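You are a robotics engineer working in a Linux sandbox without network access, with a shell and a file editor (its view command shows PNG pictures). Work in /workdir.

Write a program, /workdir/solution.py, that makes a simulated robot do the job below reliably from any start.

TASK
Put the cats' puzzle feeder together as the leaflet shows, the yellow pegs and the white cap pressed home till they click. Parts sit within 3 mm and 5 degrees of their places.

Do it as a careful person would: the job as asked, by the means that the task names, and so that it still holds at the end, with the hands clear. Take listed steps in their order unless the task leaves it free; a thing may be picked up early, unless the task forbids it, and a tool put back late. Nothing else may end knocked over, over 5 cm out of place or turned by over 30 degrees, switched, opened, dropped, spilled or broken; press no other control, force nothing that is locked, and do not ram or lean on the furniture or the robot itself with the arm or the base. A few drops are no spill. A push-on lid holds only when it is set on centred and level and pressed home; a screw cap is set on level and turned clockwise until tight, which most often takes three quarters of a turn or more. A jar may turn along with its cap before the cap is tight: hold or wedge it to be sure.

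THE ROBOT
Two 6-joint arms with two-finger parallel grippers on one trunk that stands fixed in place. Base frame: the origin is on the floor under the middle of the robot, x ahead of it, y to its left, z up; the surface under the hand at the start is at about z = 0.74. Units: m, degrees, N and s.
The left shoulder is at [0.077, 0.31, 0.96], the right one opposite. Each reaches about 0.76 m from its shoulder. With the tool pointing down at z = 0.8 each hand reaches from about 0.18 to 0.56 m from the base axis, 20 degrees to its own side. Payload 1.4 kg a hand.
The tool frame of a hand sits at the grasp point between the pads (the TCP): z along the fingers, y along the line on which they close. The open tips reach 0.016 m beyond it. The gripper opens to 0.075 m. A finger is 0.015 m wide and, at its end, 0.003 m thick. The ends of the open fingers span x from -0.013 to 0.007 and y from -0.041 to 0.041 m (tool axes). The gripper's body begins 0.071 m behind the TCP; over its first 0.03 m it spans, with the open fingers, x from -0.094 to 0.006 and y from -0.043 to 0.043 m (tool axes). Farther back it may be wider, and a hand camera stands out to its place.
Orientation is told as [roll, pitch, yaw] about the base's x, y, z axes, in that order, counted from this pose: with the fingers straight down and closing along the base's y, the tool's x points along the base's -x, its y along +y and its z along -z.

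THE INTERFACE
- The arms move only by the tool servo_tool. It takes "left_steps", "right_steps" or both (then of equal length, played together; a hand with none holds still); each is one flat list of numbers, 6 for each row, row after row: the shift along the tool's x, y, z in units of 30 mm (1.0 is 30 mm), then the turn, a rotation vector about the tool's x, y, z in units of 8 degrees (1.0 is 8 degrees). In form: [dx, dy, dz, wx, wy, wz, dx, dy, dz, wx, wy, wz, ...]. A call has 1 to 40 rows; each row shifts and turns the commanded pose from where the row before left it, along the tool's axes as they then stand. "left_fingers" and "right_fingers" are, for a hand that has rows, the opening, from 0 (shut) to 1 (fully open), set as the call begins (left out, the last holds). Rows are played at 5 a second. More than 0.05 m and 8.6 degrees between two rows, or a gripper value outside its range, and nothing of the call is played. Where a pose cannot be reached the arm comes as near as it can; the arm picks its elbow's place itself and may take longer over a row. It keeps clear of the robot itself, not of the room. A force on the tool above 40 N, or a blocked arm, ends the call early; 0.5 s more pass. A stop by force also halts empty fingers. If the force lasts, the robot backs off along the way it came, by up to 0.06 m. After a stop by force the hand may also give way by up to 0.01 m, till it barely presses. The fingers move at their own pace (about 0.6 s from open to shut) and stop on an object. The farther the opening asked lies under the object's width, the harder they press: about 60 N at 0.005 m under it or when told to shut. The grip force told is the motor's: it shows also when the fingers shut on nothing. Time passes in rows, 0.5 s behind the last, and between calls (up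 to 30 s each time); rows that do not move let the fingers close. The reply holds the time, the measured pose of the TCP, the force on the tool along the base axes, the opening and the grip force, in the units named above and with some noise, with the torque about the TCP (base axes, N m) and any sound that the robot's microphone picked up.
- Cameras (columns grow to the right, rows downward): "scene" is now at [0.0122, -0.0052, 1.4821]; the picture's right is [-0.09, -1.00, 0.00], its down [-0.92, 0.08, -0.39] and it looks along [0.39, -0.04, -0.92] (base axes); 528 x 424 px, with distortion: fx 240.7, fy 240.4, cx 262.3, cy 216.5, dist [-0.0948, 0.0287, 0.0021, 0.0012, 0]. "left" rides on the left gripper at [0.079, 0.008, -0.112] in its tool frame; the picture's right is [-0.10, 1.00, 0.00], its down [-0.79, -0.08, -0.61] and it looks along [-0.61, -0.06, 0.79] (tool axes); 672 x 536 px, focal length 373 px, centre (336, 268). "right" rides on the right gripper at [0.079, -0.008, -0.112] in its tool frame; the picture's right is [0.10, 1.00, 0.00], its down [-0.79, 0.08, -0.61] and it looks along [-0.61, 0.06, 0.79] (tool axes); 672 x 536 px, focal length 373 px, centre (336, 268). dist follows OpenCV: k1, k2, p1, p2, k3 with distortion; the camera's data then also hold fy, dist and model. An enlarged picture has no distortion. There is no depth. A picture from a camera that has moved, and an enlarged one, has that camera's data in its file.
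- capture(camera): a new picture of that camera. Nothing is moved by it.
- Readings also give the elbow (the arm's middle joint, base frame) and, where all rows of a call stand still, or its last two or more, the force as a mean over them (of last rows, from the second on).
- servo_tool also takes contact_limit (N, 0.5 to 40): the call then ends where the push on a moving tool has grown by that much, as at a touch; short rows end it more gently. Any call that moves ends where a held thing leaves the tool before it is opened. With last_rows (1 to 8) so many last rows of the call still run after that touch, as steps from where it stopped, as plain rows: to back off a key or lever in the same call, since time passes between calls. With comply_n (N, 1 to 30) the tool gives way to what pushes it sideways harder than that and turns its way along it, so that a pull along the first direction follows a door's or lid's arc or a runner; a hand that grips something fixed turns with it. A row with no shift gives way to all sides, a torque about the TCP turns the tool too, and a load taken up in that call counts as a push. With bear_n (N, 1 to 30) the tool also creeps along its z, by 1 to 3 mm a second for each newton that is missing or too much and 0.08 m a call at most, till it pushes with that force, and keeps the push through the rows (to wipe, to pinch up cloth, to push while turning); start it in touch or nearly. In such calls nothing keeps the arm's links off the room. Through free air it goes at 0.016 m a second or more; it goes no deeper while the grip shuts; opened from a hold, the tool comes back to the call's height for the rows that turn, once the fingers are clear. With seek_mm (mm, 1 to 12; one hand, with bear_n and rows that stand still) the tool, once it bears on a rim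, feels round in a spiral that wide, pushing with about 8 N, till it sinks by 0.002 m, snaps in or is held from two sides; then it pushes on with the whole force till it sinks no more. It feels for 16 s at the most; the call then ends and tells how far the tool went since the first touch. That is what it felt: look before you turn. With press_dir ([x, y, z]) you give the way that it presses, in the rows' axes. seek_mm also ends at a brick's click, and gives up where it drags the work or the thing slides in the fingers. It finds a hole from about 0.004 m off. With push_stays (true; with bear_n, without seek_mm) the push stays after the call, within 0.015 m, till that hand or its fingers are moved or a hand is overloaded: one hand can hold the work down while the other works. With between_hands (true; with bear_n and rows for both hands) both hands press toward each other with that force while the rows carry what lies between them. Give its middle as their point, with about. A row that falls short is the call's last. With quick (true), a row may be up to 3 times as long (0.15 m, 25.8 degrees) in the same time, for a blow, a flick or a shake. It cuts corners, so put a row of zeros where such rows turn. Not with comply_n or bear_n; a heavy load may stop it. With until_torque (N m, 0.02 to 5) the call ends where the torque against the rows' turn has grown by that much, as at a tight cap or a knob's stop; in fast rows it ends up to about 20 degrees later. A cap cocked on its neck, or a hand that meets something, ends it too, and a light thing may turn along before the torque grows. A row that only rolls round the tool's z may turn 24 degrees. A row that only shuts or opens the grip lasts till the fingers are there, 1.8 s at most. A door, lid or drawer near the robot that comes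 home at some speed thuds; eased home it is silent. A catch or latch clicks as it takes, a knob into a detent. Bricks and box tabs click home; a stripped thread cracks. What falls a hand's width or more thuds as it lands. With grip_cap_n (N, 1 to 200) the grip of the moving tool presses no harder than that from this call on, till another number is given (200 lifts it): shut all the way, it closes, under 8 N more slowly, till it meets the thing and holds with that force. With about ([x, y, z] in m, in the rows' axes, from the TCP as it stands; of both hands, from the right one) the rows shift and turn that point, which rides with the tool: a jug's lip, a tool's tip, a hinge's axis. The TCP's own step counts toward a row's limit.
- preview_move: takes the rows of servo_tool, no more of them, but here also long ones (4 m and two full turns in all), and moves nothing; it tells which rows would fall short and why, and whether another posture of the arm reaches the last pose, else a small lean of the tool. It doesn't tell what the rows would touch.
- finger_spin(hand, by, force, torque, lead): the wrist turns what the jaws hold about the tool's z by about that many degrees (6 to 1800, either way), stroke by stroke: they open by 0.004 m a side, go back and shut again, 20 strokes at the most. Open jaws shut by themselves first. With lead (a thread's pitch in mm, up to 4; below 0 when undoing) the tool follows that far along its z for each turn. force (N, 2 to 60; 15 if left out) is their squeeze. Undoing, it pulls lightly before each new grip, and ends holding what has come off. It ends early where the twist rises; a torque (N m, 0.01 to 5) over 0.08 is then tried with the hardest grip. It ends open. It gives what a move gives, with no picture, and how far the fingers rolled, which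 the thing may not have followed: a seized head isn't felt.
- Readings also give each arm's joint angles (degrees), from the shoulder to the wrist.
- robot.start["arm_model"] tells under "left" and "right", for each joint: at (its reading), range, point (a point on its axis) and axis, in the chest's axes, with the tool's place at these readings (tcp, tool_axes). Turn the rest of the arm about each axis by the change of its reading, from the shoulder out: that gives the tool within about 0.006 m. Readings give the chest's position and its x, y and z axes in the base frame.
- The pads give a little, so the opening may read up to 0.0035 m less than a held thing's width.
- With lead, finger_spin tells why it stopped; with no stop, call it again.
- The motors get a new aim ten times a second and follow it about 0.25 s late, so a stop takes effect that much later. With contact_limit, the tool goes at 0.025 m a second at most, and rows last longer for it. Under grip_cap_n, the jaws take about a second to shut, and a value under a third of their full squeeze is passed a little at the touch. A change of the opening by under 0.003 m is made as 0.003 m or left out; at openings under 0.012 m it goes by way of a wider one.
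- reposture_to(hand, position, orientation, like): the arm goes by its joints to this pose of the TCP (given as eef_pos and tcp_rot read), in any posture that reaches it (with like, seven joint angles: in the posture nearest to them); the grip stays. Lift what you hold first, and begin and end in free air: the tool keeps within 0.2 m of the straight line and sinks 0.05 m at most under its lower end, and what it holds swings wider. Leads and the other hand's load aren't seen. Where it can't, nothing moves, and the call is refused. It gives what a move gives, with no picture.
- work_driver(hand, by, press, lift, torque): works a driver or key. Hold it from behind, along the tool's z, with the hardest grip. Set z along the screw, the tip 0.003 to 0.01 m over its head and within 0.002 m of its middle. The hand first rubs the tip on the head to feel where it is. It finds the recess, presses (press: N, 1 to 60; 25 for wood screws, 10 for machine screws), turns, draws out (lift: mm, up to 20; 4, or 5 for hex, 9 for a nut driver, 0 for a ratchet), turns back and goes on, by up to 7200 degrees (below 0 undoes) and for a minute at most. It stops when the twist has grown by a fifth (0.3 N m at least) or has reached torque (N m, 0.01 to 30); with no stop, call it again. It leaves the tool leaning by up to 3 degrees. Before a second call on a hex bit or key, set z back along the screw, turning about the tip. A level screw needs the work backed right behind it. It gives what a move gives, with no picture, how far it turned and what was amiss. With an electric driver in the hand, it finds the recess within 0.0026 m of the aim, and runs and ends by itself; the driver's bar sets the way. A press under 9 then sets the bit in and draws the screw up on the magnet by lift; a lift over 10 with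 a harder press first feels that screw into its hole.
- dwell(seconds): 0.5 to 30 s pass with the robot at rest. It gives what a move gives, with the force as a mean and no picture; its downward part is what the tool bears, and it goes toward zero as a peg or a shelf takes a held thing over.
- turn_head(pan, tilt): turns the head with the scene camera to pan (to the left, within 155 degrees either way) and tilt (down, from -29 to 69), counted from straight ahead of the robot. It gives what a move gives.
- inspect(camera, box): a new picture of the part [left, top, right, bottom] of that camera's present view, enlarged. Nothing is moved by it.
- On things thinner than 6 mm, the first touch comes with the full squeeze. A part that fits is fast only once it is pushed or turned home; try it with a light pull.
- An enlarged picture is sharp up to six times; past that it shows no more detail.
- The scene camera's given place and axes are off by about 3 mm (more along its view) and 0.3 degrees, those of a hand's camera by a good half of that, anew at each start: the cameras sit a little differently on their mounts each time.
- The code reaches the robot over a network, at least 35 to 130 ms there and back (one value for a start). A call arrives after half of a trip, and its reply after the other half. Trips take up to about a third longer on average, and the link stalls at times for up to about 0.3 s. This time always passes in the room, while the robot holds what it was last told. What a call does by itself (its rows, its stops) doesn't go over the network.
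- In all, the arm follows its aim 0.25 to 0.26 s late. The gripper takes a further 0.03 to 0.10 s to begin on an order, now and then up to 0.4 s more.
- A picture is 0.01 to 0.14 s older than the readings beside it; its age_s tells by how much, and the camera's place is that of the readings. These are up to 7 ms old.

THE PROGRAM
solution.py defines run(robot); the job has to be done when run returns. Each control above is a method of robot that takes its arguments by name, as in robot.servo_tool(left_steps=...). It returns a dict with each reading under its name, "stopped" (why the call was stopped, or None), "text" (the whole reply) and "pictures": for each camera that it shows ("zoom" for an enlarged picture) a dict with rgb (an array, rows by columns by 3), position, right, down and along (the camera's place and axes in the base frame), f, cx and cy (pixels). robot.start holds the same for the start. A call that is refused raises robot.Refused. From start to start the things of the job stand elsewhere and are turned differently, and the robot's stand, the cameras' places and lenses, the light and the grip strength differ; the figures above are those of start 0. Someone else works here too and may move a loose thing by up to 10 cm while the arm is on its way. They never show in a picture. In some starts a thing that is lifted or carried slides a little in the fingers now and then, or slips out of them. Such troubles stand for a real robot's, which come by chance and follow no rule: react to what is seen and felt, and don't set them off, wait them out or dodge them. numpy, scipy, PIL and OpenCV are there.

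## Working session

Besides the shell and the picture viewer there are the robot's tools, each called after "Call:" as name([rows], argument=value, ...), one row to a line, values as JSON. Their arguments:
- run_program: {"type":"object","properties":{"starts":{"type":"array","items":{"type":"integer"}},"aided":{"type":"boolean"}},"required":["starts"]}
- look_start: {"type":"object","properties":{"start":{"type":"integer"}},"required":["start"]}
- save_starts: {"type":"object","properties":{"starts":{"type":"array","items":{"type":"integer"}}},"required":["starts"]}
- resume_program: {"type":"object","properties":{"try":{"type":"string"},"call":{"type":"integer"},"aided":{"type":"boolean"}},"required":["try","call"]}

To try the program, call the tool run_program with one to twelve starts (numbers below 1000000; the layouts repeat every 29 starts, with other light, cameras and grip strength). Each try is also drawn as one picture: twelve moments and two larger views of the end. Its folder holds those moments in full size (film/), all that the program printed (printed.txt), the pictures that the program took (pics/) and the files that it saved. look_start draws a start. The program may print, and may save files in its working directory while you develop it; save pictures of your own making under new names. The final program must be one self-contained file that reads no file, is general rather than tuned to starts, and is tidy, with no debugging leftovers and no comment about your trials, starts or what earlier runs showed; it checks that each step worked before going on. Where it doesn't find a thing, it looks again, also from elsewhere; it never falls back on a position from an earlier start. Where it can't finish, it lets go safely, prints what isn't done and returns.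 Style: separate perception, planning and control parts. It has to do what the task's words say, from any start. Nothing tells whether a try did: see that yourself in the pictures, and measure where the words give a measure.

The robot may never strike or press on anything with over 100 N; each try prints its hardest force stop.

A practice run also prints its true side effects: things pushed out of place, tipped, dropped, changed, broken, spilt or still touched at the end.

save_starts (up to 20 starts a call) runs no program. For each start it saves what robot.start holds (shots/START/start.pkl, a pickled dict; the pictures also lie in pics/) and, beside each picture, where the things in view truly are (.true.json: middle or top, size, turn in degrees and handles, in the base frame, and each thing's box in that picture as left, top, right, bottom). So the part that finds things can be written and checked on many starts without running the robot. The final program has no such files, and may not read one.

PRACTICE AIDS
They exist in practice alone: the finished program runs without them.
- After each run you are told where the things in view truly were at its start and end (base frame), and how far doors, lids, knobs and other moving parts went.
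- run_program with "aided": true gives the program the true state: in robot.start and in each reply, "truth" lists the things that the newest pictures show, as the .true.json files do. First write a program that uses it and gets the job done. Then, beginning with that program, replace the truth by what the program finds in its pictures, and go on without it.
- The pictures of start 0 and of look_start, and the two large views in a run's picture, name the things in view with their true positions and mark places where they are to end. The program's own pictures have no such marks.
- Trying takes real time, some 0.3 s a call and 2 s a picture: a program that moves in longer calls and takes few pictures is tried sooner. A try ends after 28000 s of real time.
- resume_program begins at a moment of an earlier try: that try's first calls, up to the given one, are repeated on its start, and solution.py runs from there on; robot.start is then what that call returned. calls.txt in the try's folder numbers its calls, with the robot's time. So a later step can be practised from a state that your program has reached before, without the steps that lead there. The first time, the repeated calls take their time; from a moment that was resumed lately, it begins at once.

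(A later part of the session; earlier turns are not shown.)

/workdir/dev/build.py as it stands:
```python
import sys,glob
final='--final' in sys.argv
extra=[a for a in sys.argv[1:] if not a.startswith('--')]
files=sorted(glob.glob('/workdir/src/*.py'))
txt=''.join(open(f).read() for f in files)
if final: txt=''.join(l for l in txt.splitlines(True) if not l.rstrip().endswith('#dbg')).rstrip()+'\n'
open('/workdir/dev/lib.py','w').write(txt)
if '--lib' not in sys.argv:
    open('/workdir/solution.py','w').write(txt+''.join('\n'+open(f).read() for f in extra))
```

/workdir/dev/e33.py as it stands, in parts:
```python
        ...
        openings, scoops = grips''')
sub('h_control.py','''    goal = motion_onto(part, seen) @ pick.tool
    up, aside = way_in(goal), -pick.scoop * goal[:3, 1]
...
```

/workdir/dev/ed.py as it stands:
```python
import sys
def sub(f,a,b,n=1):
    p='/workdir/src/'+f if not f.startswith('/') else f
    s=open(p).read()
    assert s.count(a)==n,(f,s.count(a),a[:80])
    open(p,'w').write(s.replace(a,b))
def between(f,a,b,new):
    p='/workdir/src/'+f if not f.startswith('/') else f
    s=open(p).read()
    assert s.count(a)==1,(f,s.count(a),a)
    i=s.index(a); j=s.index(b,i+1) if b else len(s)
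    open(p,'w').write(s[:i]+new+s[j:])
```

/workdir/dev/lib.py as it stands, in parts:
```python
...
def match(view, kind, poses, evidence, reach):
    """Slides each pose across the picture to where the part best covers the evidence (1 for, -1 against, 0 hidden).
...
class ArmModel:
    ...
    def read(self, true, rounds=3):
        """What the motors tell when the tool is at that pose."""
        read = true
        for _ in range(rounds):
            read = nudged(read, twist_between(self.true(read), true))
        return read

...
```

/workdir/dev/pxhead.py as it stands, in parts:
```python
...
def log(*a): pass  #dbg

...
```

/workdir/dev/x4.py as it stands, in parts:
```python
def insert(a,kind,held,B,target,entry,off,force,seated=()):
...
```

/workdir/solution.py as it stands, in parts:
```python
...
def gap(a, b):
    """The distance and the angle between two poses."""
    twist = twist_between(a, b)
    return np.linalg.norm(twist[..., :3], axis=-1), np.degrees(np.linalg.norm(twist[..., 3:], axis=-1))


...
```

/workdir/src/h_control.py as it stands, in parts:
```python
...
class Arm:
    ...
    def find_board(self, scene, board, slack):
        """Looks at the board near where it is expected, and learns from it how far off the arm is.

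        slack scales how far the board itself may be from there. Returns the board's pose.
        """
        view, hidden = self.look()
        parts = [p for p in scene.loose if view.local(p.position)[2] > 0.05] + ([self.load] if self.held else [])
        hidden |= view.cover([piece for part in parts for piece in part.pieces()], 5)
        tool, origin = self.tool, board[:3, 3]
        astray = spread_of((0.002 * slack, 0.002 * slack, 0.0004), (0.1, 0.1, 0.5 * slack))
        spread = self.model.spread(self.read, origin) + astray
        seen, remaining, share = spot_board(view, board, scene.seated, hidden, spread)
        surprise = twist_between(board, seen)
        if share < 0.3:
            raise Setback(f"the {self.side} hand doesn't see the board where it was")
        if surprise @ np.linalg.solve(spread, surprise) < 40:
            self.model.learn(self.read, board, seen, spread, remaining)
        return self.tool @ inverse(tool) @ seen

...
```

```bash
cd /workdir && python3 - <<'E'
import glob,re
import numpy as np
rows=[]
for f in sorted(glob.glob('runs/04[1-9]_start*/log.txt')+glob.glob('runs/05*_start*/log.txt')):
    L=open(f).read().split('\n')
    for i,l in enumerate(L):
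        m=re.match(r'(\d+)\s+board \[(.*)\|(.*)\] share (\S+)',l)
        if m:
            t=np.array(m[2].split(),float); r=np.array(m[3].split(),float); s=float(m[4])
            rows.append((s,np.linalg.norm(t),np.linalg.norm(r),f.split('/')[1],m[1],L[i-1][:50],L[i+1][:70]))
print(len(rows))
for r in sorted(rows):
    if r[0]<0.62: print('%.2f %5.1f %4.1f'%r[:3],*r[3:5],'|',r[5],'|',r[6])
t=np.array([r[1] for r in rows if r[0]>0.62]); print(np.percentile(t,[50,90,99,99.9,100]))
E
```

```text
8914
0.04  13.6  0.9 044_start2061 44 | 42 DRAG left r0.50 tilt10 spin7 lean1 m17 el56 42. | 44 SETBACK the left hand doesn't see the board where it was
0.05  20.0  1.9 047_start2153 50 | 47 DRAG left r0.48 tilt10 spin-20 lean-3 m20 el61  | 50 SETBACK the left hand doesn't see the board where it was
0.08   7.0  2.6 041_start2008 44 | 42 DRAG right r0.43 tilt0 spin-30 lean-0 m26 el73  | 44 SETBACK the right hand doesn't see the board where it was
0.09  10.3  1.6 047_start2152 70 | 67 DRAG right r0.44 tilt0 spin19 lean-0 m21 el63 3 | 70 SETBACK the right hand doesn't see the board where it was
0.10  15.7  1.1 051_start2159 47 | 45 DRAG left r0.43 tilt0 spin1 lean0 m24 el71 21.3 | 47 SETBACK the left hand doesn't see the board where it was
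0.34  16.0  0.6 059_start3241 48 | 46 DRAG left r0.59 tilt30 spin-1 lean-0 m13 el48 8 | 50     go l [-0.1 -0.4 0.4 | -0.0 -0.1 -0.0] w 24.10
0.39   2.5  0.2 044_start2060 263 | 261   let go z 69.36 | 263 SETBACK the left hand doesn't see the board where it was
0.41   0.6  0.1 058_start3191 86 | 83   let go z 41.89 | 87   check cup [-3.2 1.9 2.4] turn 0.52 score 0.16
0.45   0.3  0.2 052_start2925 903 | 902   held spinner [0.1 -0.0 -0.1 | -0.0 0.2 -0.1] | 903 SETBACK the right hand doesn't see the board where it was
0.45   0.4  0.1 052_start2925 739 | 738   held spinner [0.0 -0.0 -0.1 | -0.0 0.0 -0.0] | 739 SETBACK the right hand doesn't see the board where it was
0.45   0.4  0.2 044_start2060 208 | 207   held lid [0.4 0.1 -0.3 | -0.1 -0.5 -0.1] sco | 208 SETBACK the left hand doesn't see the board where it was
0.45   0.5  0.2 052_start2925 970 | 969   held spinner [0.0 -0.1 -0.0 | -0.1 0.2 -0.0] | 970   slid [-0.0 -0.5 -38.0]
0.47   0.3  0.1 052_start2905 721 | 720   held peg [-0.2 0.0 0.5 | 0.1 0.7 -0.2] score | 721 landed peg foot-entry [0.5 -1.1 -5.8] miss [-1.8 1.9 0.0] tilt 0.8
0.48   2.2  0.1 048_start2209 722 | 721   held peg [0.2 0.1 0.2 | -0.0 1.1 -0.4] score | 722 landed peg foot-entry [-0.0 1.4 -2.5] miss [-1.0 2.6 0.0] tilt 1.2
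0.49   1.4  0.1 047_start2152 689 | 688   held spinner [-0.1 -0.0 0.1 | -0.1 0.2 -0.0] | 689 landed spinner foot-entry [-1.1 -1.4 -16.1] miss [10.8 -13.7 0.0] 
0.49   1.9  0.6 044_start2060 290 | 288   let go z 69.56 | 291   check lid [0.2 0.8 0.7] turn 1.09 score 0.86
0.50   0.5  0.1 052_start2925 735 | 734   held spinner [-0.1 -0.0 0.0 | -0.1 0.0 -0.0] | 735 landed spinner foot-entry [-0.2 0.3 -12.5] miss [-12.0 -5.6 0.0] t
0.50   0.5  0.1 046_start2127 767 | 766   held peg [-0.3 0.1 0.4 | -0.6 -0.1 0.0] scor | 767 landed peg foot-entry [1.0 -0.5 -5.6] miss [-1.1 1.9 0.0] tilt 0.5
0.50   0.6  0.0 052_start2925 899 | 898   held spinner [0.2 0.1 -0.4 | 0.1 0.1 -0.0] s | 899 landed spinner foot-entry [0.0 0.4 -12.2] miss [-11.8 -5.7 0.0] ti
0.50   0.7  0.1 043_start2042 642 | 641   held peg [0.1 0.0 0.3 | -0.3 0.7 -0.5] score | 642 landed peg foot-entry [0.7 -0.7 -5.5] miss [-2.1 2.1 0.0] tilt 0.6
0.50   0.8  0.2 047_start2148 839 | 838   held spinner [0.0 -0.0 -0.0 | -0.1 0.2 -0.0] | 840   let go z 55.55
0.50   0.9  0.1 052_start2925 966 | 965   held spinner [0.1 0.0 -0.2 | -0.0 0.0 -0.0]  | 966 landed spinner foot-entry [0.6 -0.3 -13.4] miss [-12.4 -6.7 0.0] t
0.51   1.0  0.2 048_start2209 763 | 762   held peg [0.2 0.1 0.1 | -0.1 1.1 -0.1] score | 763 landed peg foot-entry [0.5 -0.6 -4.5] miss [-1.2 1.7 0.0] tilt 0.4
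0.51   4.3  0.5 041_start2024 653 | 652   held spinner [0.2 -0.1 -0.4 | -0.4 -0.4 0.1] | 655   held spinner [-0.1 0.0 0.2 | 0.1 0.0 0.0] score 0.92
0.52   0.4  0.0 048_start2171 819 | 818   held spinner [0.3 0.1 -0.4 | 0.1 0.1 -0.0] s | 820     go r [0.3 1.0 3.0 | 0.2 -0.2 -0.0] w 20.40
0.52   0.4  0.1 047_start2153 811 | 810   held spinner [-0.1 -0.0 0.3 | -0.3 0.0 0.0]  | 812   let go z 54.26
0.52   0.4  0.1 047_start2152 673 | 672   held spinner [-0.0 -0.0 0.1 | -0.1 0.1 -0.0] | 673 landed spinner foot-entry [1.9 1.7 -0.2] miss [2.0 1.5 0.0] tilt 0
0.52   0.4  0.0 046_start2144 790 | 789   held spinner [-0.0 0.0 0.2 | 0.1 0.2 -0.1] s | 791   let go z 51.87
0.52   0.6  0.0 048_start2209 743 | 742   held peg [0.0 0.1 0.1 | -0.2 0.6 0.0] score  | 743 landed peg foot-entry [1.3 -2.9 -2.4] miss [0.4 -1.7 0.0] tilt 0.3
0.52   0.9  0.1 043_start2042 625 | 624   held peg [-0.1 0.1 0.5 | 0.0 0.4 0.3] score  | 625 landed peg foot-entry [-0.8 0.5 -2.4] miss [-2.0 1.6 0.0] tilt 0.9
0.52   1.3  0.2 044_start2060 251 | 250   held lid [0.3 0.0 -0.2 | -0.1 -0.3 0.3] scor | 252     go l [-0.2 -1.0 1.2 | -0.0 0.1 -0.1] w 13.90
0.52   2.1  0.1 052_start2925 730 | 729   held spinner [0.2 0.1 -0.4 | 0.1 0.1 0.0] sc | 731     go r [-0.1 -0.2 -0.1 | -0.1 0.1 0.2] w 20.30
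0.52   2.1  0.7 048_start2171 279 | 276   let go z 44.17 | 280   check cup [1.1 -3.1 -0.8] turn 0.63 score 0.94
0.53   0.4  0.1 047_start2152 651 | 650   held spinner [-0.1 -0.0 0.1 | -0.0 0.1 -0.0] | 651 landed spinner foot-entry [0.7 0.3 -0.2] miss [0.9 0.2 0.0] tilt 0
0.53   0.4  0.0 044_start2060 260 | 259   held lid [-0.1 -0.0 0.1 | 0.1 -0.0 0.1] scor | 261   let go z 69.36
0.53   0.6  0.1 047_start2152 658 | 657   held spinner [0.0 0.0 -0.0 | 0.0 0.1 -0.0] s | 662   held spinner [-0.1 0.0 0.0 | -0.0 -0.2 0.1] score 0.91
0.53   0.7  0.0 047_start2148 835 | 834   held spinner [-0.0 0.0 -0.1 | -0.1 0.0 -0.1] | 835 landed spinner foot-entry [-1.1 -0.1 -15.3] miss [-15.9 -8.1 0.0] 
0.53   0.9  0.2 041_start2006 644 | 643   held peg [-0.0 0.0 0.3 | -0.2 1.0 -0.1] scor | 644 landed peg foot-entry [0.6 -1.1 -5.4] miss [-1.6 1.6 0.0] tilt 0.6
0.53   1.1  0.2 042_start2025 639 | 638   held spinner [-0.1 0.0 0.1 | -0.1 -0.0 -0.1] | 640     go r [1.0 0.6 4.9 | 0.4 -0.3 0.0] w 20.70
0.53   1.3  0.0 058_start3208 748 | 747   held spinner [-0.0 0.0 0.0 | -0.0 0.0 -0.0]  | 749     go r [-2.7 0.2 -0.2 | 0.1 -0.0 0.1] w 20.30
0.53   1.3  0.1 052_start2925 893 | 892   held spinner [0.0 0.0 -0.1 | -0.0 0.1 -0.0]  | 894     go r [0.2 -0.2 0.8 | 0.2 -0.1 0.0] w 20.60
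0.53   2.8  0.5 052_start2925 727 | 726   held spinner [-0.2 -0.1 0.3 | -0.5 0.1 0.1]  | 729   held spinner [0.2 0.1 -0.4 | 0.1 0.1 0.0] score 0.93
0.53   3.3  0.2 052_start2900 722 | 721   held spinner [-0.2 -0.0 0.3 | -0.1 0.4 0.0]  | 725   held spinner [-0.0 -0.0 -0.0 | -0.1 0.0 -0.0] score 0.96
0.53   3.3  0.4 046_start2145 783 | 782   held spinner [0.1 -0.2 -0.3 | -0.7 -0.3 0.0] | 785   moving [0.2 -0.8 -0.3 | -0.0 0.1 0.0] age 0.14
0.54   0.4  0.1 046_start2144 759 | 758   held spinner [0.1 0.0 -0.1 | -0.1 0.0 -0.1]  | 760     go r [-0.5 -0.6 0.9 | 0.0 0.1 -0.1] w 20.50
0.54   0.6  0.0 052_start2925 973 | 971   let go z 55.44 | 974   check spinner [0.5 0.4 0.0] turn 0.24 score 0.88
0.54   0.9  0.2 047_start2152 694 | 693   held spinner [-0.1 0.1 0.2 | 0.1 0.3 -0.1] s | 695   let go z 55.47
0.54   1.2  0.0 048_start2171 808 | 807   held spinner [0.1 0.0 -0.2 | 0.1 0.2 0.0] sc | 808 landed spinner foot-entry [2.0 0.9 0.1] miss [2.1 0.9 0.0] tilt 0.
0.54   3.3  0.3 044_start2068 641 | 640   held spinner [-0.0 -0.1 -0.1 | -0.5 -0.0 0.1 | 643   held spinner [0.0 0.0 -0.1 | 0.0 0.1 -0.0] score 0.90
0.55   0.2  0.0 046_start2144 770 | 769   held spinner [0.1 0.0 -0.1 | 0.0 0.0 -0.1] s | 773   moving [1.2 -0.3 -0.2 | -0.1 -0.1 -0.0] age 0.07
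0.55   0.3  0.2 052_start2925 890 | 889   held spinner [-0.2 -0.0 0.3 | -0.1 -0.1 0.1] | 892   held spinner [0.0 0.0 -0.1 | -0.0 0.1 -0.0] score 0.93
0.55   0.4  0.1 052_start2925 961 | 960   held spinner [0.4 0.1 -0.5 | 0.2 0.2 -0.0] s | 962     go r [1.2 -1.1 0.0 | 0.0 0.0 0.0] w 20.60
0.55   0.6  0.1 046_start2144 785 | 784   held spinner [0.2 0.0 -0.3 | -0.0 0.2 -0.1]  | 785 landed spinner foot-entry [-1.3 -0.8 -17.1] miss [-17.4 -12.2 0.0]
0.55   0.8  0.1 048_start2171 812 | 811   held spinner [-0.0 -0.0 0.1 | 0.0 0.0 -0.0]  | 815   held spinner [-0.3 -0.1 0.5 | -0.2 -0.2 0.0] score 0.91
0.55   0.8  0.1 045_start2101 611 | 610   held spinner [0.1 0.0 -0.3 | 0.0 -0.4 0.2] s | 613   held spinner [-0.0 -0.0 0.1 | 0.0 0.2 -0.0] score 0.91
0.55   0.9  0.1 047_start2146 635 | 634   held peg [0.1 -0.0 0.5 | -0.0 1.6 -0.2] scor | 635 landed peg foot-entry [0.7 -1.0 -5.4] miss [-1.8 1.8 0.0] tilt 1.7
0.55   0.9  0.1 048_start2180 744 | 743   held peg [0.1 0.1 0.1 | -0.2 0.7 0.2] score  | 744 landed peg foot-entry [0.5 -0.9 -6.1] miss [-1.8 2.0 0.0] tilt 0.1
0.55   1.1  0.0 048_start2164 866 | 865   held spinner [-0.0 -0.0 0.1 | 0.1 0.2 -0.0]  | 867   let go z 55.93
0.55   1.1  0.1 047_start2152 683 | 682   held spinner [0.1 -0.0 -0.1 | 0.0 0.2 -0.1]  | 684     go r [-2.5 0.6 6.1 | 0.5 -0.4 -0.1] w 20.70
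0.55   1.4  0.1 048_start2171 803 | 802   held spinner [0.1 -0.0 -0.2 | -0.0 -0.0 -0.0 | 804     go r [0.5 1.0 2.0 | 0.2 -0.1 -0.1] w 20.40
0.55   1.8  0.5 052_start2910 818 | 817   held spinner [-0.1 -0.0 -0.3 | -0.2 -0.6 0.1 | 821   held spinner [0.1 -0.0 -0.1 | 0.0 -0.0 -0.0] score 0.91
0.55   2.6  0.6 048_start2171 800 | 799   held spinner [-0.3 -0.1 0.4 | -0.6 0.0 0.1]  | 802   held spinner [0.1 -0.0 -0.2 | -0.0 -0.0 -0.0] score 0.91
0.55   3.4  1.0 058_start3208 745 | 744   held spinner [-0.1 -0.1 0.1 | -0.2 -0.3 0.2] | 747   held spinner [-0.0 0.0 0.0 | -0.0 0.0 -0.0] score 0.92
0.55   3.5  0.0 059_start3219 666 | 665   held spinner [-0.2 -0.1 0.3 | -0.1 0.2 -0.0] | 669   held spinner [-0.1 0.0 0.1 | 0.1 0.0 -0.0] score 0.95
0.56   0.1  0.0 046_start2144 765 | 764   held spinner [0.1 0.0 -0.2 | 0.1 0.1 -0.1] s | 765 landed spinner foot-entry [1.4 0.9 0.3] miss [1.7 1.1 0.0] tilt 0.
0.56   0.3  0.1 044_start2059 598 | 597   held peg [-0.1 0.1 0.3 | 0.2 0.6 -0.2] score | 598 landed peg foot-entry [0.6 -0.8 -4.9] miss [-1.4 1.6 0.0] tilt 0.3
0.56   0.3  0.1 047_start2148 818 | 817   held spinner [-0.0 0.0 0.0 | 0.0 0.0 -0.0] s | 818 landed spinner foot-entry [1.2 0.1 0.2] miss [1.4 0.2 0.0] tilt 0.
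0.56   0.4  0.0 047_start2153 802 | 799   held spinner [0.1 0.0 -0.1 | -0.0 0.0 -0.0]  | 803     go r [-0.7 -0.5 1.6 | 0.0 -0.0 0.0] w 20.60
0.56   0.4  0.1 048_start2164 856 | 855   held spinner [0.0 0.0 -0.0 | 0.0 0.0 -0.0] s | 857     go r [-1.1 -0.1 -1.4 | -0.0 -0.1 0.1] w 20.50
0.56   0.4  0.1 047_start2152 645 | 644   held spinner [0.1 -0.0 -0.0 | -0.0 0.1 -0.0] | 646     go r [-3.2 -2.5 -1.4 | -0.7 0.1 -0.1] w 20.70
0.56   0.4  0.1 048_start2156 748 | 747   held peg [-0.4 0.0 0.5 | 0.0 0.3 -0.1] score | 748 landed peg foot-entry [0.7 -1.0 -5.2] miss [-1.4 1.6 0.0] tilt 0.4
0.56   0.4  0.2 044_start2060 248 | 247   held lid [0.0 0.0 -0.0 | 0.3 -0.2 -0.3] scor | 250   held lid [0.3 0.0 -0.2 | -0.1 -0.3 0.3] score 0.93
0.56   0.5  0.0 047_start2154 689 | 688   held peg [-0.1 -0.0 0.3 | -0.1 0.1 0.1] scor | 689 landed peg foot-entry [1.2 -0.9 -5.0] miss [-1.6 1.5 0.0] tilt 0.1
0.56   0.5  0.0 047_start2148 822 | 821   held spinner [0.0 0.0 -0.0 | -0.0 0.0 -0.0]  | 826   held spinner [-0.0 -0.0 0.0 | 0.0 -0.1 0.0] score 0.93
0.56   0.6  0.1 044_start2059 581 | 580   held peg [-0.0 0.0 0.1 | 0.1 0.4 0.2] score  | 581 landed peg foot-entry [0.3 1.0 -2.4] miss [-0.7 2.1 0.0] tilt 0.71
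0.56   0.7  0.1 048_start2171 825 | 823   held spinner [0.1 0.1 -0.2 | -0.0 0.2 -0.0]  | 825 landed spinner foot-entry [-1.1 -0.4 -13.4] miss [-15.5 -5.1 0.0] 
0.56   0.8  0.0 048_start2171 816 | 815   held spinner [-0.3 -0.1 0.5 | -0.2 -0.2 0.0] | 818   held spinner [0.3 0.1 -0.4 | 0.1 0.1 -0.0] score 0.90
0.56   0.8  0.1 052_start2910 822 | 821   held spinner [0.1 -0.0 -0.1 | 0.0 -0.0 -0.0] | 823     go r [-0.5 -0.0 0.7 | -0.0 0.0 0.1] w 20.40
0.56   0.9  0.2 048_start2162 791 | 790   held spinner [-0.2 0.1 0.2 | 0.1 -0.2 0.0] s | 794   held spinner [0.0 -0.0 0.1 | 0.0 0.2 0.0] score 0.92
0.56   1.0  0.0 046_start2144 779 | 778   held spinner [0.3 0.0 -0.3 | 0.0 0.1 -0.0] s | 780     go r [-0.9 1.0 -0.6 | 0.1 0.1 0.0] w 20.50
0.56   1.2  0.2 052_start2925 957 | 956   held spinner [-0.2 -0.1 0.3 | -0.2 -0.3 0.0] | 960   held spinner [0.4 0.1 -0.5 | 0.2 0.2 -0.0] score 0.93
0.56   1.3  0.4 046_start2139 809 | 809   moving [-0.3 0.4 -0.1 | 0.0 0.0 0.0] age 0.0 | 811   moving [0.2 -1.3 -0.0 | -0.0 -0.0 -0.1] age 0.05
0.56   1.3  0.4 048_start2162 771 | 770   held spinner [-0.1 0.0 -0.1 | -0.1 -0.9 -0.0 | 774   held spinner [-0.0 -0.0 0.1 | 0.1 0.1 -0.0] score 0.92
0.56   1.3  0.1 058_start3204 697 | 696   held spinner [-0.2 -0.1 0.3 | -0.1 0.2 0.1]  | 700   held spinner [0.0 -0.0 -0.0 | -0.0 -0.1 0.1] score 0.96
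0.56   1.4  0.1 047_start2148 813 | 812   held spinner [0.0 0.0 -0.0 | -0.1 0.0 -0.0]  | 814     go r [1.6 0.4 0.7 | 0.2 -0.0 0.0] w 20.50
0.56   2.3  0.3 041_start2005 706 | 705   held spinner [0.0 0.0 -0.1 | -0.2 -0.3 -0.0] | 708   held spinner [0.0 -0.0 -0.0 | 0.1 0.1 0.0] score 0.97
0.56   3.3  0.3 044_start2063 678 | 677   held spinner [-0.0 -0.0 -0.0 | -0.1 -0.4 0.1 | 680   held spinner [0.0 -0.0 -0.1 | 0.1 0.1 0.0] score 0.97
0.56   3.4  0.3 046_start2140 788 | 787   held spinner [-0.0 -0.0 -0.1 | -0.2 -0.3 0.2 | 790   held spinner [0.1 0.0 -0.2 | -0.0 0.1 -0.0] score 0.94
0.56   3.9  0.5 046_start2141 683 | 682   held spinner [1.1 -0.1 4.2 | -0.1 -1.2 -0.4] | 685   held spinner [1.0 0.0 2.2 | -0.0 -0.2 -0.1] score 0.93
0.57   0.3  0.0 047_start2148 830 | 829   held spinner [0.1 0.0 -0.1 | -0.0 0.0 -0.0]  | 831     go r [0.8 1.0 0.8 | 0.1 0.1 0.0] w 20.50
0.57   0.5  0.1 052_start2907 692 | 691   held spinner [0.2 0.0 -0.2 | 0.0 0.1 -0.0] s | 692 landed spinner foot-entry [0.4 0.1 -18.3] miss [-16.7 -12.5 0.0] t
0.57   0.5  0.1 052_start2907 696 | 695   held spinner [-0.1 0.0 0.2 | -0.5 -0.0 -0.0] | 696   slid [0.3 -0.1 -38.5]
0.57   0.6  0.2 048_start2171 829 | 828   held spinner [-0.1 -0.0 0.3 | -0.2 0.1 0.0]  | 830   let go z 55.71
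0.57   0.6  0.1 058_start3208 753 | 752   held spinner [-0.1 -0.0 0.0 | -0.1 0.1 0.0]  | 753 landed spinner foot-entry [0.6 -0.6 -16.0] miss [-15.4 -7.5 0.0] t
0.57   0.6  0.0 046_start2144 775 | 774   held spinner [-0.4 -0.1 0.6 | -0.2 -0.3 0.1] | 777   moving [0.8 -0.5 -0.4 | -0.1 -0.1 -0.0] age 0.07
0.57   0.7  0.2 058_start3208 716 | 715   held peg [0.1 0.0 -0.1 | -0.3 0.4 0.3] score | 716 landed peg foot-entry [0.6 -1.4 -5.3] miss [-1.1 1.5 0.0] tilt 0.6
0.57   0.8  0.2 047_start2152 698 | 695   let go z 55.47 | 699   check spinner [-1.0 -1.9 -0.4] turn 0.83 score 0.87
0.57   0.9  0.2 046_start2141 695 | 694   held spinner [0.0 0.0 0.1 | 0.1 0.6 -0.0] sc | 696   let go z 62.29
0.57   0.9  0.0 044_start2068 612 | 611   held peg [-0.0 -0.0 0.1 | 0.1 -0.1 0.2] scor | 612 landed peg foot-entry [1.7 1.2 -5.0] miss [-0.9 -1.1 0.0] tilt 1.1
0.57   1.1  0.1 045_start2102 268 | 267   held lid [0.2 -0.0 0.1 | -0.1 -0.4 0.1] scor | 268 landed lid foot-entry [1.7 -0.5 -7.6] miss [-9.9 -3.0 0.0] tilt 1.
0.57   1.2  0.4 058_start3194 258 | 257   held lid [0.0 0.0 0.0 | 0.1 -0.1 0.7] score  | 259     go l [-1.3 -2.4 1.4 | -0.1 -0.1 -0.0] w 13.30
0.57   1.2  0.2 059_start3241 358 | 356   let go z 69.85 | 359   check lid [-1.2 0.1 0.7] turn 1.21 score 0.86
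0.57   1.2  0.1 047_start2152 667 | 666   held spinner [0.1 0.0 -0.1 | 0.1 0.1 -0.0] s | 668     go r [-1.9 -0.1 1.8 | 0.1 -0.2 0.0] w 20.70
0.57   1.3  0.2 048_start2162 775 | 774   held spinner [-0.0 -0.0 0.1 | 0.1 0.1 -0.0]  | 776     go r [1.8 1.8 0.3 | 0.0 0.0 0.1] w 20.80
< truncated lines 106-156 >
...[1.0 0.1 -0.1 | 0.1 -0.1 -0.0] w 20.40
0.59   1.0  0.1 044_start2068 644 | 643   held spinner [0.0 0.0 -0.1 | 0.0 0.1 -0.0] s | 645     go r [-0.1 -0.5 -0.5 | -0.1 0.0 0.1] w 20.50
0.59   1.1  0.1 048_start2209 403 | 400   let go z 68.09 | 404   check lid [-2.3 -1.0 -1.3] turn 1.34 score 0.89
0.59   1.1  0.2 048_start2166 701 | 700   held spinner [-0.0 -0.0 -0.0 | -0.0 0.0 0.0] | 701 landed spinner foot-entry [1.5 1.5 0.6] miss [2.1 1.8 0.0] tilt 0.
0.59   1.1  0.3 047_start2150 752 | 751   held spinner [0.2 0.1 -0.4 | 0.1 0.1 -0.0] s | 753   let go z 57.01
0.59   1.2  0.1 047_start2152 679 | 678   held spinner [-0.1 0.0 -0.0 | 0.1 -0.2 0.0]  | 682   held spinner [0.1 -0.0 -0.1 | 0.0 0.2 -0.1] score 0.91
0.59   1.3  0.1 059_start3226 636 | 635   held spinner [-0.0 0.0 0.1 | 0.0 0.1 -0.0] s | 637     go r [0.4 0.4 -0.2 | -0.0 0.1 -0.1] w 20.50
0.59   1.4  0.2 044_start2070 723 | 722   held peg [-0.3 -0.0 0.3 | 0.0 -0.8 0.0] scor | 723 landed peg foot-entry [0.7 -1.4 -6.7] miss [-0.5 1.8 0.0] tilt 1.6
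0.59   1.6  0.2 048_start2164 853 | 852   held spinner [-0.2 -0.1 0.0 | -0.2 -0.3 0.3] | 855   held spinner [0.0 0.0 -0.0 | 0.0 0.0 -0.0] score 0.92
0.59   1.7  0.2 050_start2146 806 | 805   held spinner [0.2 0.1 -0.3 | -0.0 0.1 -0.1]  | 806 landed spinner foot-entry [1.1 0.6 -17.7] miss [-13.2 -1.7 0.0] ti
0.59   1.8  0.2 041_start2024 656 | 655   held spinner [-0.1 0.0 0.2 | 0.1 0.0 0.0] sc | 657     go r [-0.8 -0.1 0.6 | 0.1 -0.1 0.0] w 20.40
0.59   2.0  0.3 044_start2060 620 | 619   held peg [-0.1 0.2 0.3 | -0.0 -0.0 -0.0] sco | 622   held peg [-0.1 -0.1 0.1 | 0.0 0.3 0.4] score 0.92
0.59   2.0  0.5 046_start2141 309 | 308   held lid [0.2 0.0 -0.3 | -0.1 1.1 -0.2] scor | 310     go l [-0.2 0.2 1.3 | -0.1 -0.0 0.0] w 13.30
0.59   2.3  0.3 047_start2157 803 | 802   held spinner [-0.0 -0.0 0.1 | 0.1 0.3 -0.0]  | 803 landed spinner foot-entry [1.1 1.2 -12.6] miss [1.4 -13.2 0.0] til
0.59   2.8  0.2 042_start2027 620 | 619   held spinner [0.2 -0.0 -0.6 | -0.2 -0.5 0.0] | 622   held spinner [-0.0 -0.0 0.1 | -0.0 -0.0 -0.0] score 0.91
0.59   3.1  0.2 059_start3226 633 | 632   held spinner [0.1 -0.1 -0.4 | -0.1 -1.0 0.0] | 635   held spinner [-0.0 0.0 0.1 | 0.0 0.1 -0.0] score 0.91
0.59   3.2  0.3 047_start2155 790 | 789   held spinner [0.7 -0.0 -1.2 | -0.5 0.1 -0.1] | 792   held spinner [-0.0 -0.0 0.0 | -0.1 -0.0 -0.0] score 0.95
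0.59   3.4  0.2 043_start2056 746 | 745   held spinner [0.1 -0.1 -0.3 | -0.1 -0.6 0.0] | 748   held spinner [0.0 -0.0 -0.0 | 0.0 0.1 0.0] score 0.92
0.60   0.1  0.1 046_start2140 735 | 734   held peg [-0.2 -0.1 0.4 | 0.1 0.7 0.1] score | 735 landed peg foot-entry [0.6 -3.1 -3.0] miss [1.4 -0.6 0.0] tilt 1.1
0.60   0.2  0.0 042_start2013 654 | 653   held peg [-0.1 0.0 0.5 | -0.2 0.6 0.2] score | 654 landed peg foot-entry [0.4 -0.5 -4.5] miss [-1.5 1.6 0.0] tilt 1.1
0.60   0.2  0.1 047_start2153 807 | 806   held spinner [-0.0 0.0 -0.0 | -0.0 0.1 -0.1] | 807 landed spinner foot-entry [-1.0 -0.4 -17.3] miss [-19.8 -4.7 0.0] 
0.60   0.4  0.1 046_start2132 842 | 841   held spinner [0.0 -0.0 -0.1 | -0.1 0.0 0.0]  | 842 landed spinner foot-entry [-0.3 -0.9 -7.1] miss [3.9 -10.5 0.0] ti
0.60   0.5  0.1 058_start3194 249 | 248   held lid [0.1 0.2 -0.2 | 0.5 0.2 -0.1] score | 249   slid [-0.6 1.9 2.7]
0.60   0.5  0.0 044_start2068 595 | 594   held peg [-0.0 -0.0 0.2 | 0.0 0.1 0.3] score | 595 landed peg foot-entry [0.0 0.2 -2.6] miss [-1.3 -0.9 0.0] tilt 0.3
0.60   0.5  0.1 048_start2166 695 | 694   held spinner [0.1 0.0 -0.1 | 0.0 0.0 -0.0] s | 696     go r [1.1 -0.4 -0.7 | -0.0 -0.1 -0.0] w 20.40
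0.60   0.5  0.0 046_start2144 794 | 793   moving [0.9 -0.3 -0.7 | -0.1 -0.0 0.0] age 0 | 795   check spinner [-2.0 -1.6 0.2] turn 0.38 score 0.88
0.60   0.5  0.0 048_start2171 833 | 830   let go z 55.71 | 834   check spinner [-1.5 -0.3 -0.3] turn 0.34 score 0.87
0.60   0.5  0.1 043_start2033 714 | 713   held spinner [0.1 0.0 -0.3 | 0.1 -0.2 0.0] s | 714 landed spinner foot-entry [1.7 1.4 -14.9] miss [-11.6 -10.5 0.0] t
0.60   0.6  0.3 045_start2101 614 | 613   held spinner [-0.0 -0.0 0.1 | 0.0 0.2 -0.0]  | 615     go r [-1.6 4.4 2.7 | 0.1 -0.4 0.2] w 20.70
0.60   0.6  0.1 059_start3219 637 | 636   held peg [-0.2 0.0 0.5 | 0.1 0.8 -0.2] score | 637 landed peg foot-entry [-0.1 -1.0 -5.4] miss [-2.4 1.9 0.0] tilt 0.
0.60   0.6  0.3 042_start2017 617 | 616   held spinner [-0.0 -0.0 -0.0 | -0.1 0.1 -0.0 | 617 landed spinner foot-entry [-0.9 2.0 -15.5] miss [-18.0 1.9 0.0] ti
0.60   0.6  0.2 058_start3191 708 | 707   held peg [-0.6 -0.1 0.9 | -0.1 0.7 0.1] scor | 708 landed peg foot-entry [0.6 -0.6 -4.4] miss [-2.1 1.7 0.0] tilt 2.1
0.60   0.6  0.1 047_start2149 684 | 681   let go z 54.56 | 685   check spinner [1.5 1.2 -0.7] turn 0.52 score 0.89
0.60   0.6  0.2 059_start3242 372 | 369   let go z 70.85 | 373   check lid [0.6 -1.4 -1.4] turn 1.11 score 0.96
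0.60   0.6  0.1 058_start3198 705 | 702   let go z 54.66 | 706   check spinner [0.4 1.0 -0.7] turn 0.44 score 0.88
0.60   0.7  0.1 041_start2001 647 | 646   held peg [-0.1 0.0 0.4 | 0.1 0.6 -0.0] score | 647 landed peg foot-entry [0.6 -0.9 -5.2] miss [-1.8 1.5 0.0] tilt 0.7
0.60   0.7  0.2 058_start3194 194 | 193   held cup [0.1 0.0 -0.2 | -0.1 0.1 0.2] score | 195     go l [-0.4 -1.7 -0.3 | 0.0 0.2 -0.0] w 44.50
0.60   0.7  0.2 046_start2140 756 | 755   held peg [-0.3 -0.0 0.5 | 0.3 0.7 -0.0] scor | 756 landed peg foot-entry [-0.7 -1.6 -5.3] miss [0.6 2.8 0.0] tilt 1.0
0.60   0.9  0.4 048_start2159 654 | 653   held spinner [-0.0 -0.0 -0.0 | -0.0 0.0 0.1] | 657   held spinner [-0.0 0.0 -0.0 | -0.0 -0.0 0.0] score 0.93
0.60   0.9  0.1 047_start2152 187 | 186   held cup [0.1 0.0 -0.2 | -0.1 0.1 -0.1] scor | 187 landed cup foot-entry [0.3 -1.6 -14.8] miss [-7.2 2.0 0.0] tilt 0.
0.60   0.9  0.3 058_start3194 200 | 199   held cup [-0.1 -0.0 -0.0 | 0.0 -0.3 -0.1] sc | 200 landed cup foot-entry [0.3 -1.2 -10.7] miss [0.2 2.9 0.0] tilt 0.4
0.60   1.1  0.4 048_start2166 692 | 691   held spinner [0.2 -0.1 -0.5 | -0.1 -0.5 0.1] | 694   held spinner [0.1 0.0 -0.1 | 0.0 0.0 -0.0] score 0.93
0.60   1.1  0.5 044_start2070 759 | 758   held spinner [-0.1 0.0 0.1 | -0.1 -0.2 -0.1] | 759 landed spinner foot-entry [2.6 0.2 -17.3] miss [3.4 -17.7 0.0] til
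0.60   1.1  0.1 043_start2056 762 | 761   held spinner [0.1 0.0 -0.1 | 0.1 -0.0 0.0] s | 764   held spinner [-0.0 -0.0 -0.0 | 0.0 -0.0 0.0] score 0.92
0.60   1.1  0.2 058_start3203 718 | 717   held spinner [-0.2 -0.0 0.3 | 0.1 -0.3 0.3]  | 721   held spinner [0.0 -0.0 -0.0 | -0.1 0.1 0.0] score 0.94
0.60   1.2  0.0 046_start2140 791 | 790   held spinner [0.1 0.0 -0.2 | -0.0 0.1 -0.0]  | 792     go r [0.4 0.9 0.7 | -0.0 0.0 0.0] w 20.40
0.60   1.2  0.1 044_start2060 561 | 560   held peg [-0.5 0.1 0.9 | -0.0 0.8 -0.2] scor | 563   held peg [-0.2 -0.0 0.4 | -0.1 0.2 -0.2] score 0.92
0.60   1.3  0.1 058_start3198 690 | 689   held spinner [-0.0 -0.0 0.1 | -0.1 -0.1 0.0] | 691     go r [-0.7 -0.7 1.4 | 0.2 -0.3 0.1] w 20.50
0.60   1.3  0.1 048_start2166 712 | 711   held spinner [-0.1 0.0 0.1 | -0.0 -0.1 0.0]  | 716   held spinner [0.0 0.0 -0.1 | -0.0 0.0 0.0] score 0.94
0.60   1.7  0.2 058_start3194 244 | 243   held lid [-0.2 -0.0 0.1 | 0.0 0.4 -0.1] scor | 244 landed lid foot-entry [-0.8 0.1 -2.3] miss [-0.2 1.1 0.0] tilt 0.6
0.60   1.8  0.2 058_start3194 238 | 237   held lid [0.1 0.0 -0.1 | -0.1 0.1 0.6] score | 239     go l [-1.5 -2.6 -0.5 | 0.0 0.0 0.0] w 13.30
0.60   2.5  0.1 052_start2902 698 | 697   held spinner [0.4 -0.1 3.2 | -0.3 -2.2 -0.2] | 700   held spinner [0.0 -0.0 -0.1 | -0.0 0.0 -0.0] score 0.91
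0.60   2.5  0.4 047_start2153 797 | 796   held spinner [0.2 -0.1 -0.5 | -0.1 -1.0 0.1] | 799   held spinner [0.1 0.0 -0.1 | -0.0 0.0 -0.0] score 0.92
0.60   2.6  0.5 052_start2907 682 | 681   held spinner [-0.1 -0.1 -0.1 | -0.1 -0.6 0.0 | 685   held spinner [0.0 -0.0 -0.0 | 0.0 -0.1 0.0] score 0.90
0.60   3.6  0.2 059_start3224 756 | 755   held spinner [-0.2 0.1 0.4 | -0.0 0.0 0.0] s | 759   held spinner [-0.1 -0.0 0.1 | -0.1 -0.0 0.0] score 0.95
0.60   4.4  0.1 058_start3199 185 | 184   held cup [0.3 0.1 -0.4 | -0.1 0.2 -0.1] scor | 185 landed cup foot-entry [2.3 -5.0 -13.8] miss [-3.9 3.4 0.0] tilt 0.
0.60   4.5  0.3 043_start2043 709 | 708   held spinner [0.0 -0.0 -0.1 | 0.0 -0.2 0.3]  | 711   held spinner [-0.0 -0.0 0.1 | -0.0 0.0 0.0] score 0.93
0.60   6.3  1.0 047_start2152 641 | 640   held spinner [-0.2 -0.1 -0.0 | -0.3 -0.3 0.1 | 644   held spinner [0.1 -0.0 -0.0 | -0.0 0.1 -0.0] score 0.91
0.61   0.1  0.1 047_start2149 675 | 674   held spinner [0.1 -0.1 -0.3 | -0.0 -0.0 -0.0 | 675 landed spinner foot-entry [2.1 1.6 -14.7] miss [-6.5 -6.6 0.0] til
0.61   0.2  0.0 046_start2132 847 | 846   held spinner [-0.0 0.1 0.4 | 0.2 0.1 -0.2] s | 848   let go z 54.67
0.61   0.2  0.0 042_start2026 798 | 797   held spinner [-0.0 0.0 0.1 | -0.0 -0.0 0.0]  | 802   held spinner [-0.2 -0.1 0.4 | -0.1 -0.2 0.0] score 0.90
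0.61   0.2  0.2 052_start2902 656 | 655   held peg [-0.2 0.1 0.4 | 0.2 0.4 -0.2] score | 657     go l [0.4 -0.9 0.4 | -0.0 -0.1 -0.1] w 14.10
0.61   0.3  0.2 059_start3242 338 | 337   held lid [0.0 -0.0 -0.0 | -0.3 0.2 0.1] scor | 339     go l [1.6 -0.6 0.3 | -0.1 -0.0 0.0] w 13.50
0.61   0.4  0.1 047_start2149 608 | 607   held peg [0.0 -0.0 0.1 | -0.0 0.2 -0.2] scor | 608 landed peg foot-entry [-0.1 0.1 -4.1] miss [-1.7 2.4 0.0] tilt 0.4
0.61   0.4  0.1 047_start2149 669 | 668   held spinner [0.1 0.0 -0.2 | 0.1 -0.0 -0.0]  | 670     go r [0.3 0.6 -0.1 | 0.0 -0.1 -0.1] w 20.80
0.61   0.4  0.2 044_start2075 648 | 647   held spinner [-0.2 0.0 0.3 | -0.4 -0.1 0.0]  | 649   let go z 55.25
0.61   0.4  0.1 059_start3226 599 | 598   held peg [-0.2 0.0 0.5 | 0.1 0.8 -0.0] score | 599 landed peg foot-entry [0.6 -0.6 -4.7] miss [-1.6 1.7 0.0] tilt 0.9
0.61   0.4  0.0 048_start2160 697 | 696   held peg [-0.2 -0.0 0.4 | 0.0 0.4 0.0] score | 697 landed peg foot-entry [0.6 -0.6 -3.9] miss [-1.9 1.6 0.0] tilt 0.3
0.61   0.4  0.3 052_start2900 726 | 725   held spinner [-0.0 -0.0 -0.0 | -0.1 0.0 -0.0 | 727     go r [1.6 -0.1 -0.9 | -0.2 0.2 0.0] w 20.40
0.61   0.5  0.1 047_start2150 237 | 236   held lid [0.1 0.0 0.0 | 0.1 -0.0 -0.0] score | 238     go l [-0.1 -0.3 0.2 | 0.0 -0.2 -0.0] w 13.40
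0.61   0.5  0.1 046_start2140 714 | 713   held peg [-0.1 -0.1 0.1 | -0.1 0.8 0.2] scor | 714 landed peg foot-entry [1.1 -0.0 -2.8] miss [1.4 2.4 0.0] tilt 0.87
0.61   0.5  0.1 052_start2910 827 | 826   held spinner [0.1 0.1 -0.2 | 0.0 0.1 -0.0] s | 827 landed spinner foot-entry [0.8 0.4 -16.1] miss [-16.0 -6.2 0.0] ti
0.61   0.5  0.0 043_start2033 718 | 717   held spinner [-0.0 -0.0 0.1 | -0.2 0.2 -0.0] | 719   let go z 55.02
0.61   0.5  0.0 045_start2101 626 | 624   let go z 55.20 | 627   check spinner [-0.2 2.5 -0.4] turn 0.32 score 0.89
0.61   0.6  0.1 047_start2151 343 | 342   held cup [0.9 0.4 -0.2 | -0.6 1.5 0.9] score | 343 landed cup foot-entry [1.5 0.7 -14.2] miss [-20.3 -1.3 0.0] tilt 0
0.61   0.6  0.0 048_start2162 786 | 785   held spinner [0.0 -0.0 -0.0 | -0.0 -0.0 -0.0 | 790   held spinner [-0.2 0.1 0.2 | 0.1 -0.2 0.0] score 0.87
0.61   0.6  0.1 045_start2108 802 | 801   held spinner [-0.1 0.0 0.2 | -0.4 -0.0 0.1]  | 803   let go z 54.35
0.61   0.7  0.1 058_start3194 269 | 268   held lid [-0.0 0.0 0.1 | 0.2 -0.1 -0.0] scor | 269   slid [-1.2 -1.9 -8.5]
0.61   0.7  0.2 046_start2140 800 | 799   held spinner [-0.2 0.0 0.3 | -0.1 0.1 0.0] s | 801   let go z 54.34
0.61   0.7  0.2 047_start2149 602 | 601   held peg [-0.2 -0.0 0.3 | -0.2 0.0 -0.1] sco | 603     go l [1.8 -1.7 3.4 | -0.3 -0.2 0.1] w 13.40
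0.61   0.7  0.1 043_start2045 679 | 678   held peg [-0.1 -0.0 0.4 | -0.1 0.9 0.3] scor | 679 landed peg foot-entry [1.6 1.6 -2.7] miss [0.5 2.9 0.0] tilt 1.65
0.61   0.7  0.0 043_start2056 765 | 764   held spinner [-0.0 -0.0 -0.0 | 0.0 -0.0 0.0] | 766     go r [-1.2 1.6 0.1 | -0.1 -0.0 -0.0] w 20.60
0.61   0.7  0.1 046_start2127 761 | 761   moving [0.4 0.5 -0.1 | 0.0 0.0 0.1] age 0.13 | 762     go l [2.0 -0.2 0.3 | -0.0 -0.1 0.1] w 13.30
0.61   0.8  0.3 044_start2075 644 | 643   held spinner [-0.1 0.0 0.1 | -0.1 0.1 0.0] s | 644 landed spinner foot-entry [-0.4 1.6 -17.5] miss [-20.1 1.5 0.0] ti
0.61   0.8  0.1 052_start2900 686 | 685   held peg [-0.1 0.0 0.4 | -0.3 0.9 0.1] score | 686 landed peg foot-entry [0.1 -0.8 -5.0] miss [-2.1 2.0 0.0] tilt 0.6
0.61   0.8  0.2 058_start3208 758 | 757   held spinner [-0.2 0.0 0.2 | 0.0 0.1 -0.1] s | 758   slid [0.7 -1.2 -37.7]
0.61   0.8  0.1 045_start2096 609 | 607   let go z 65.68 | 610   check spinner [1.2 1.7 -1.2] turn 0.36 score 0.91
0.61   0.9  0.1 058_start3208 761 | 759   let go z 58.59 | 762   check spinner [0.7 -0.8 -0.1] turn 0.92 score 0.87
0.61   0.9  0.3 058_start3193 641 | 640   held spinner [-0.1 -0.1 0.2 | -0.2 0.0 0.1]  | 643   held spinner [-0.1 -0.0 0.0 | -0.0 -0.1 -0.0] score 0.93
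0.61   0.9  0.2 052_start2917 701 | 700   held spinner [-0.1 0.0 0.0 | -0.1 0.1 -0.0]  | 701   slid [-0.1 1.3 -38.2]
0.61   1.3  0.2 043_start2043 712 | 711   held spinner [-0.0 -0.0 0.1 | -0.0 0.0 0.0]  | 713     go r [-1.0 1.2 2.9 | 0.1 -0.2 0.2] w 20.80
0.61   1.3  0.2 048_start2160 727 | 726   held spinner [-0.2 -0.1 0.4 | 0.0 -0.1 -0.0] | 731   held spinner [-0.0 -0.0 -0.0 | 0.0 -0.0 0.0] score 0.93
0.61   1.6  0.2 049_start2159 751 | 750   held spinner [-0.0 -0.0 -0.0 | -0.0 -0.2 0.1 | 754   held spinner [-0.0 -0.0 0.1 | -0.0 0.0 0.0] score 0.94
0.61   1.6  0.1 041_start2004 677 | 676   held spinner [-0.3 -0.2 0.2 | -0.1 -0.3 0.2] | 679   held spinner [0.0 -0.0 -0.1 | -0.1 -0.1 0.0] score 0.96
0.61   1.6  0.2 046_start2145 786 | 785   held spinner [0.0 0.0 -0.0 | 0.0 0.1 -0.0] s | 787     go r [0.4 0.6 2.7 | 0.2 -0.2 0.1] w 20.70
0.61   1.7  0.1 043_start2033 706 | 705   held spinner [-0.3 -0.1 0.4 | -0.3 -0.1 0.1] | 708   held spinner [-0.0 -0.0 -0.0 | -0.0 -0.0 -0.0] score 0.94
0.61   1.9  0.4 058_start3194 264 | 263   held lid [-0.2 -0.0 -0.0 | -0.1 0.5 0.0] sco | 264 landed lid foot-entry [0.9 -1.8 -8.5] miss [3.0 2.1 0.0] tilt 0.44
0.61   2.1  0.1 058_start3194 732 | 731   held spinner [-0.2 -0.0 0.3 | -0.2 0.2 0.0]  | 732   slid [1.1 -1.1 -40.0]
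0.61   2.5  0.5 052_start2927 762 | 761   held spinner [0.2 -0.0 -0.5 | -0.1 -0.5 0.0] | 764   held spinner [0.0 -0.0 -0.1 | 0.1 0.0 -0.0] score 0.93
0.61   2.7  0.2 041_start2001 681 | 680   held spinner [0.0 -0.1 -0.0 | 0.0 0.4 -0.0]  | 683   held spinner [-0.1 -0.0 0.2 | -0.1 0.0 0.0] score 0.96
0.61   3.0  0.2 049_start2149 700 | 699   held spinner [0.0 0.0 -0.2 | 0.0 -0.0 0.0] s | 700 landed spinner foot-entry [0.3 -0.8 -15.8] miss [-8.8 -9.6 0.0] ti
0.61   3.3  0.3 058_start3196 668 | 667   held spinner [-0.3 -0.1 0.4 | -0.3 -0.2 0.1] | 670   held spinner [-0.0 -0.0 0.1 | -0.1 0.0 0.0] score 0.93
0.61   3.4  0.4 043_start2040 754 | 753   held spinner [-0.0 -0.1 -0.2 | -0.2 -0.5 0.0 | 756   held spinner [0.1 0.0 -0.1 | 0.0 0.0 -0.0] score 0.89
0.61   3.6  0.1 049_start2149 708 | 706   let go z 54.28 | 709   check spinner [1.3 1.3 -0.9] turn 0.33 score 0.88
[ 0.8660254   2.64386081 14.41603619 28.56504397 42.94193754]
```

```bash
cd /workdir && python3 - <<'E'
import sys; sys.path.insert(0,'dev')
from ed import *
sub('h_control.py',"        if share < 0.3:\n","        if share < (0.3 if gap(board, seen)[0] < 0.006 else 0.5):\n")
E
cp -r src src_bak_060 && python3 dev/build.py --final && python3 -c "import solution; print('ok')" && awk 'length>120' solution.py | wc -l && grep -n "def gap" -A6 solution.py && cp solution.py final_060.py && rm -rf __pycache__
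```

```text
ok
0
106:def gap(a, b):
107-    """The distance and the angle between two poses."""
108-    twist = twist_between(a, b)
109-    return np.linalg.norm(twist[..., :3], axis=-1), np.degrees(np.linalg.norm(twist[..., 3:], axis=-1))
110-
111-
112-def blend(a, b, step=0.03, swing=7.0):
```

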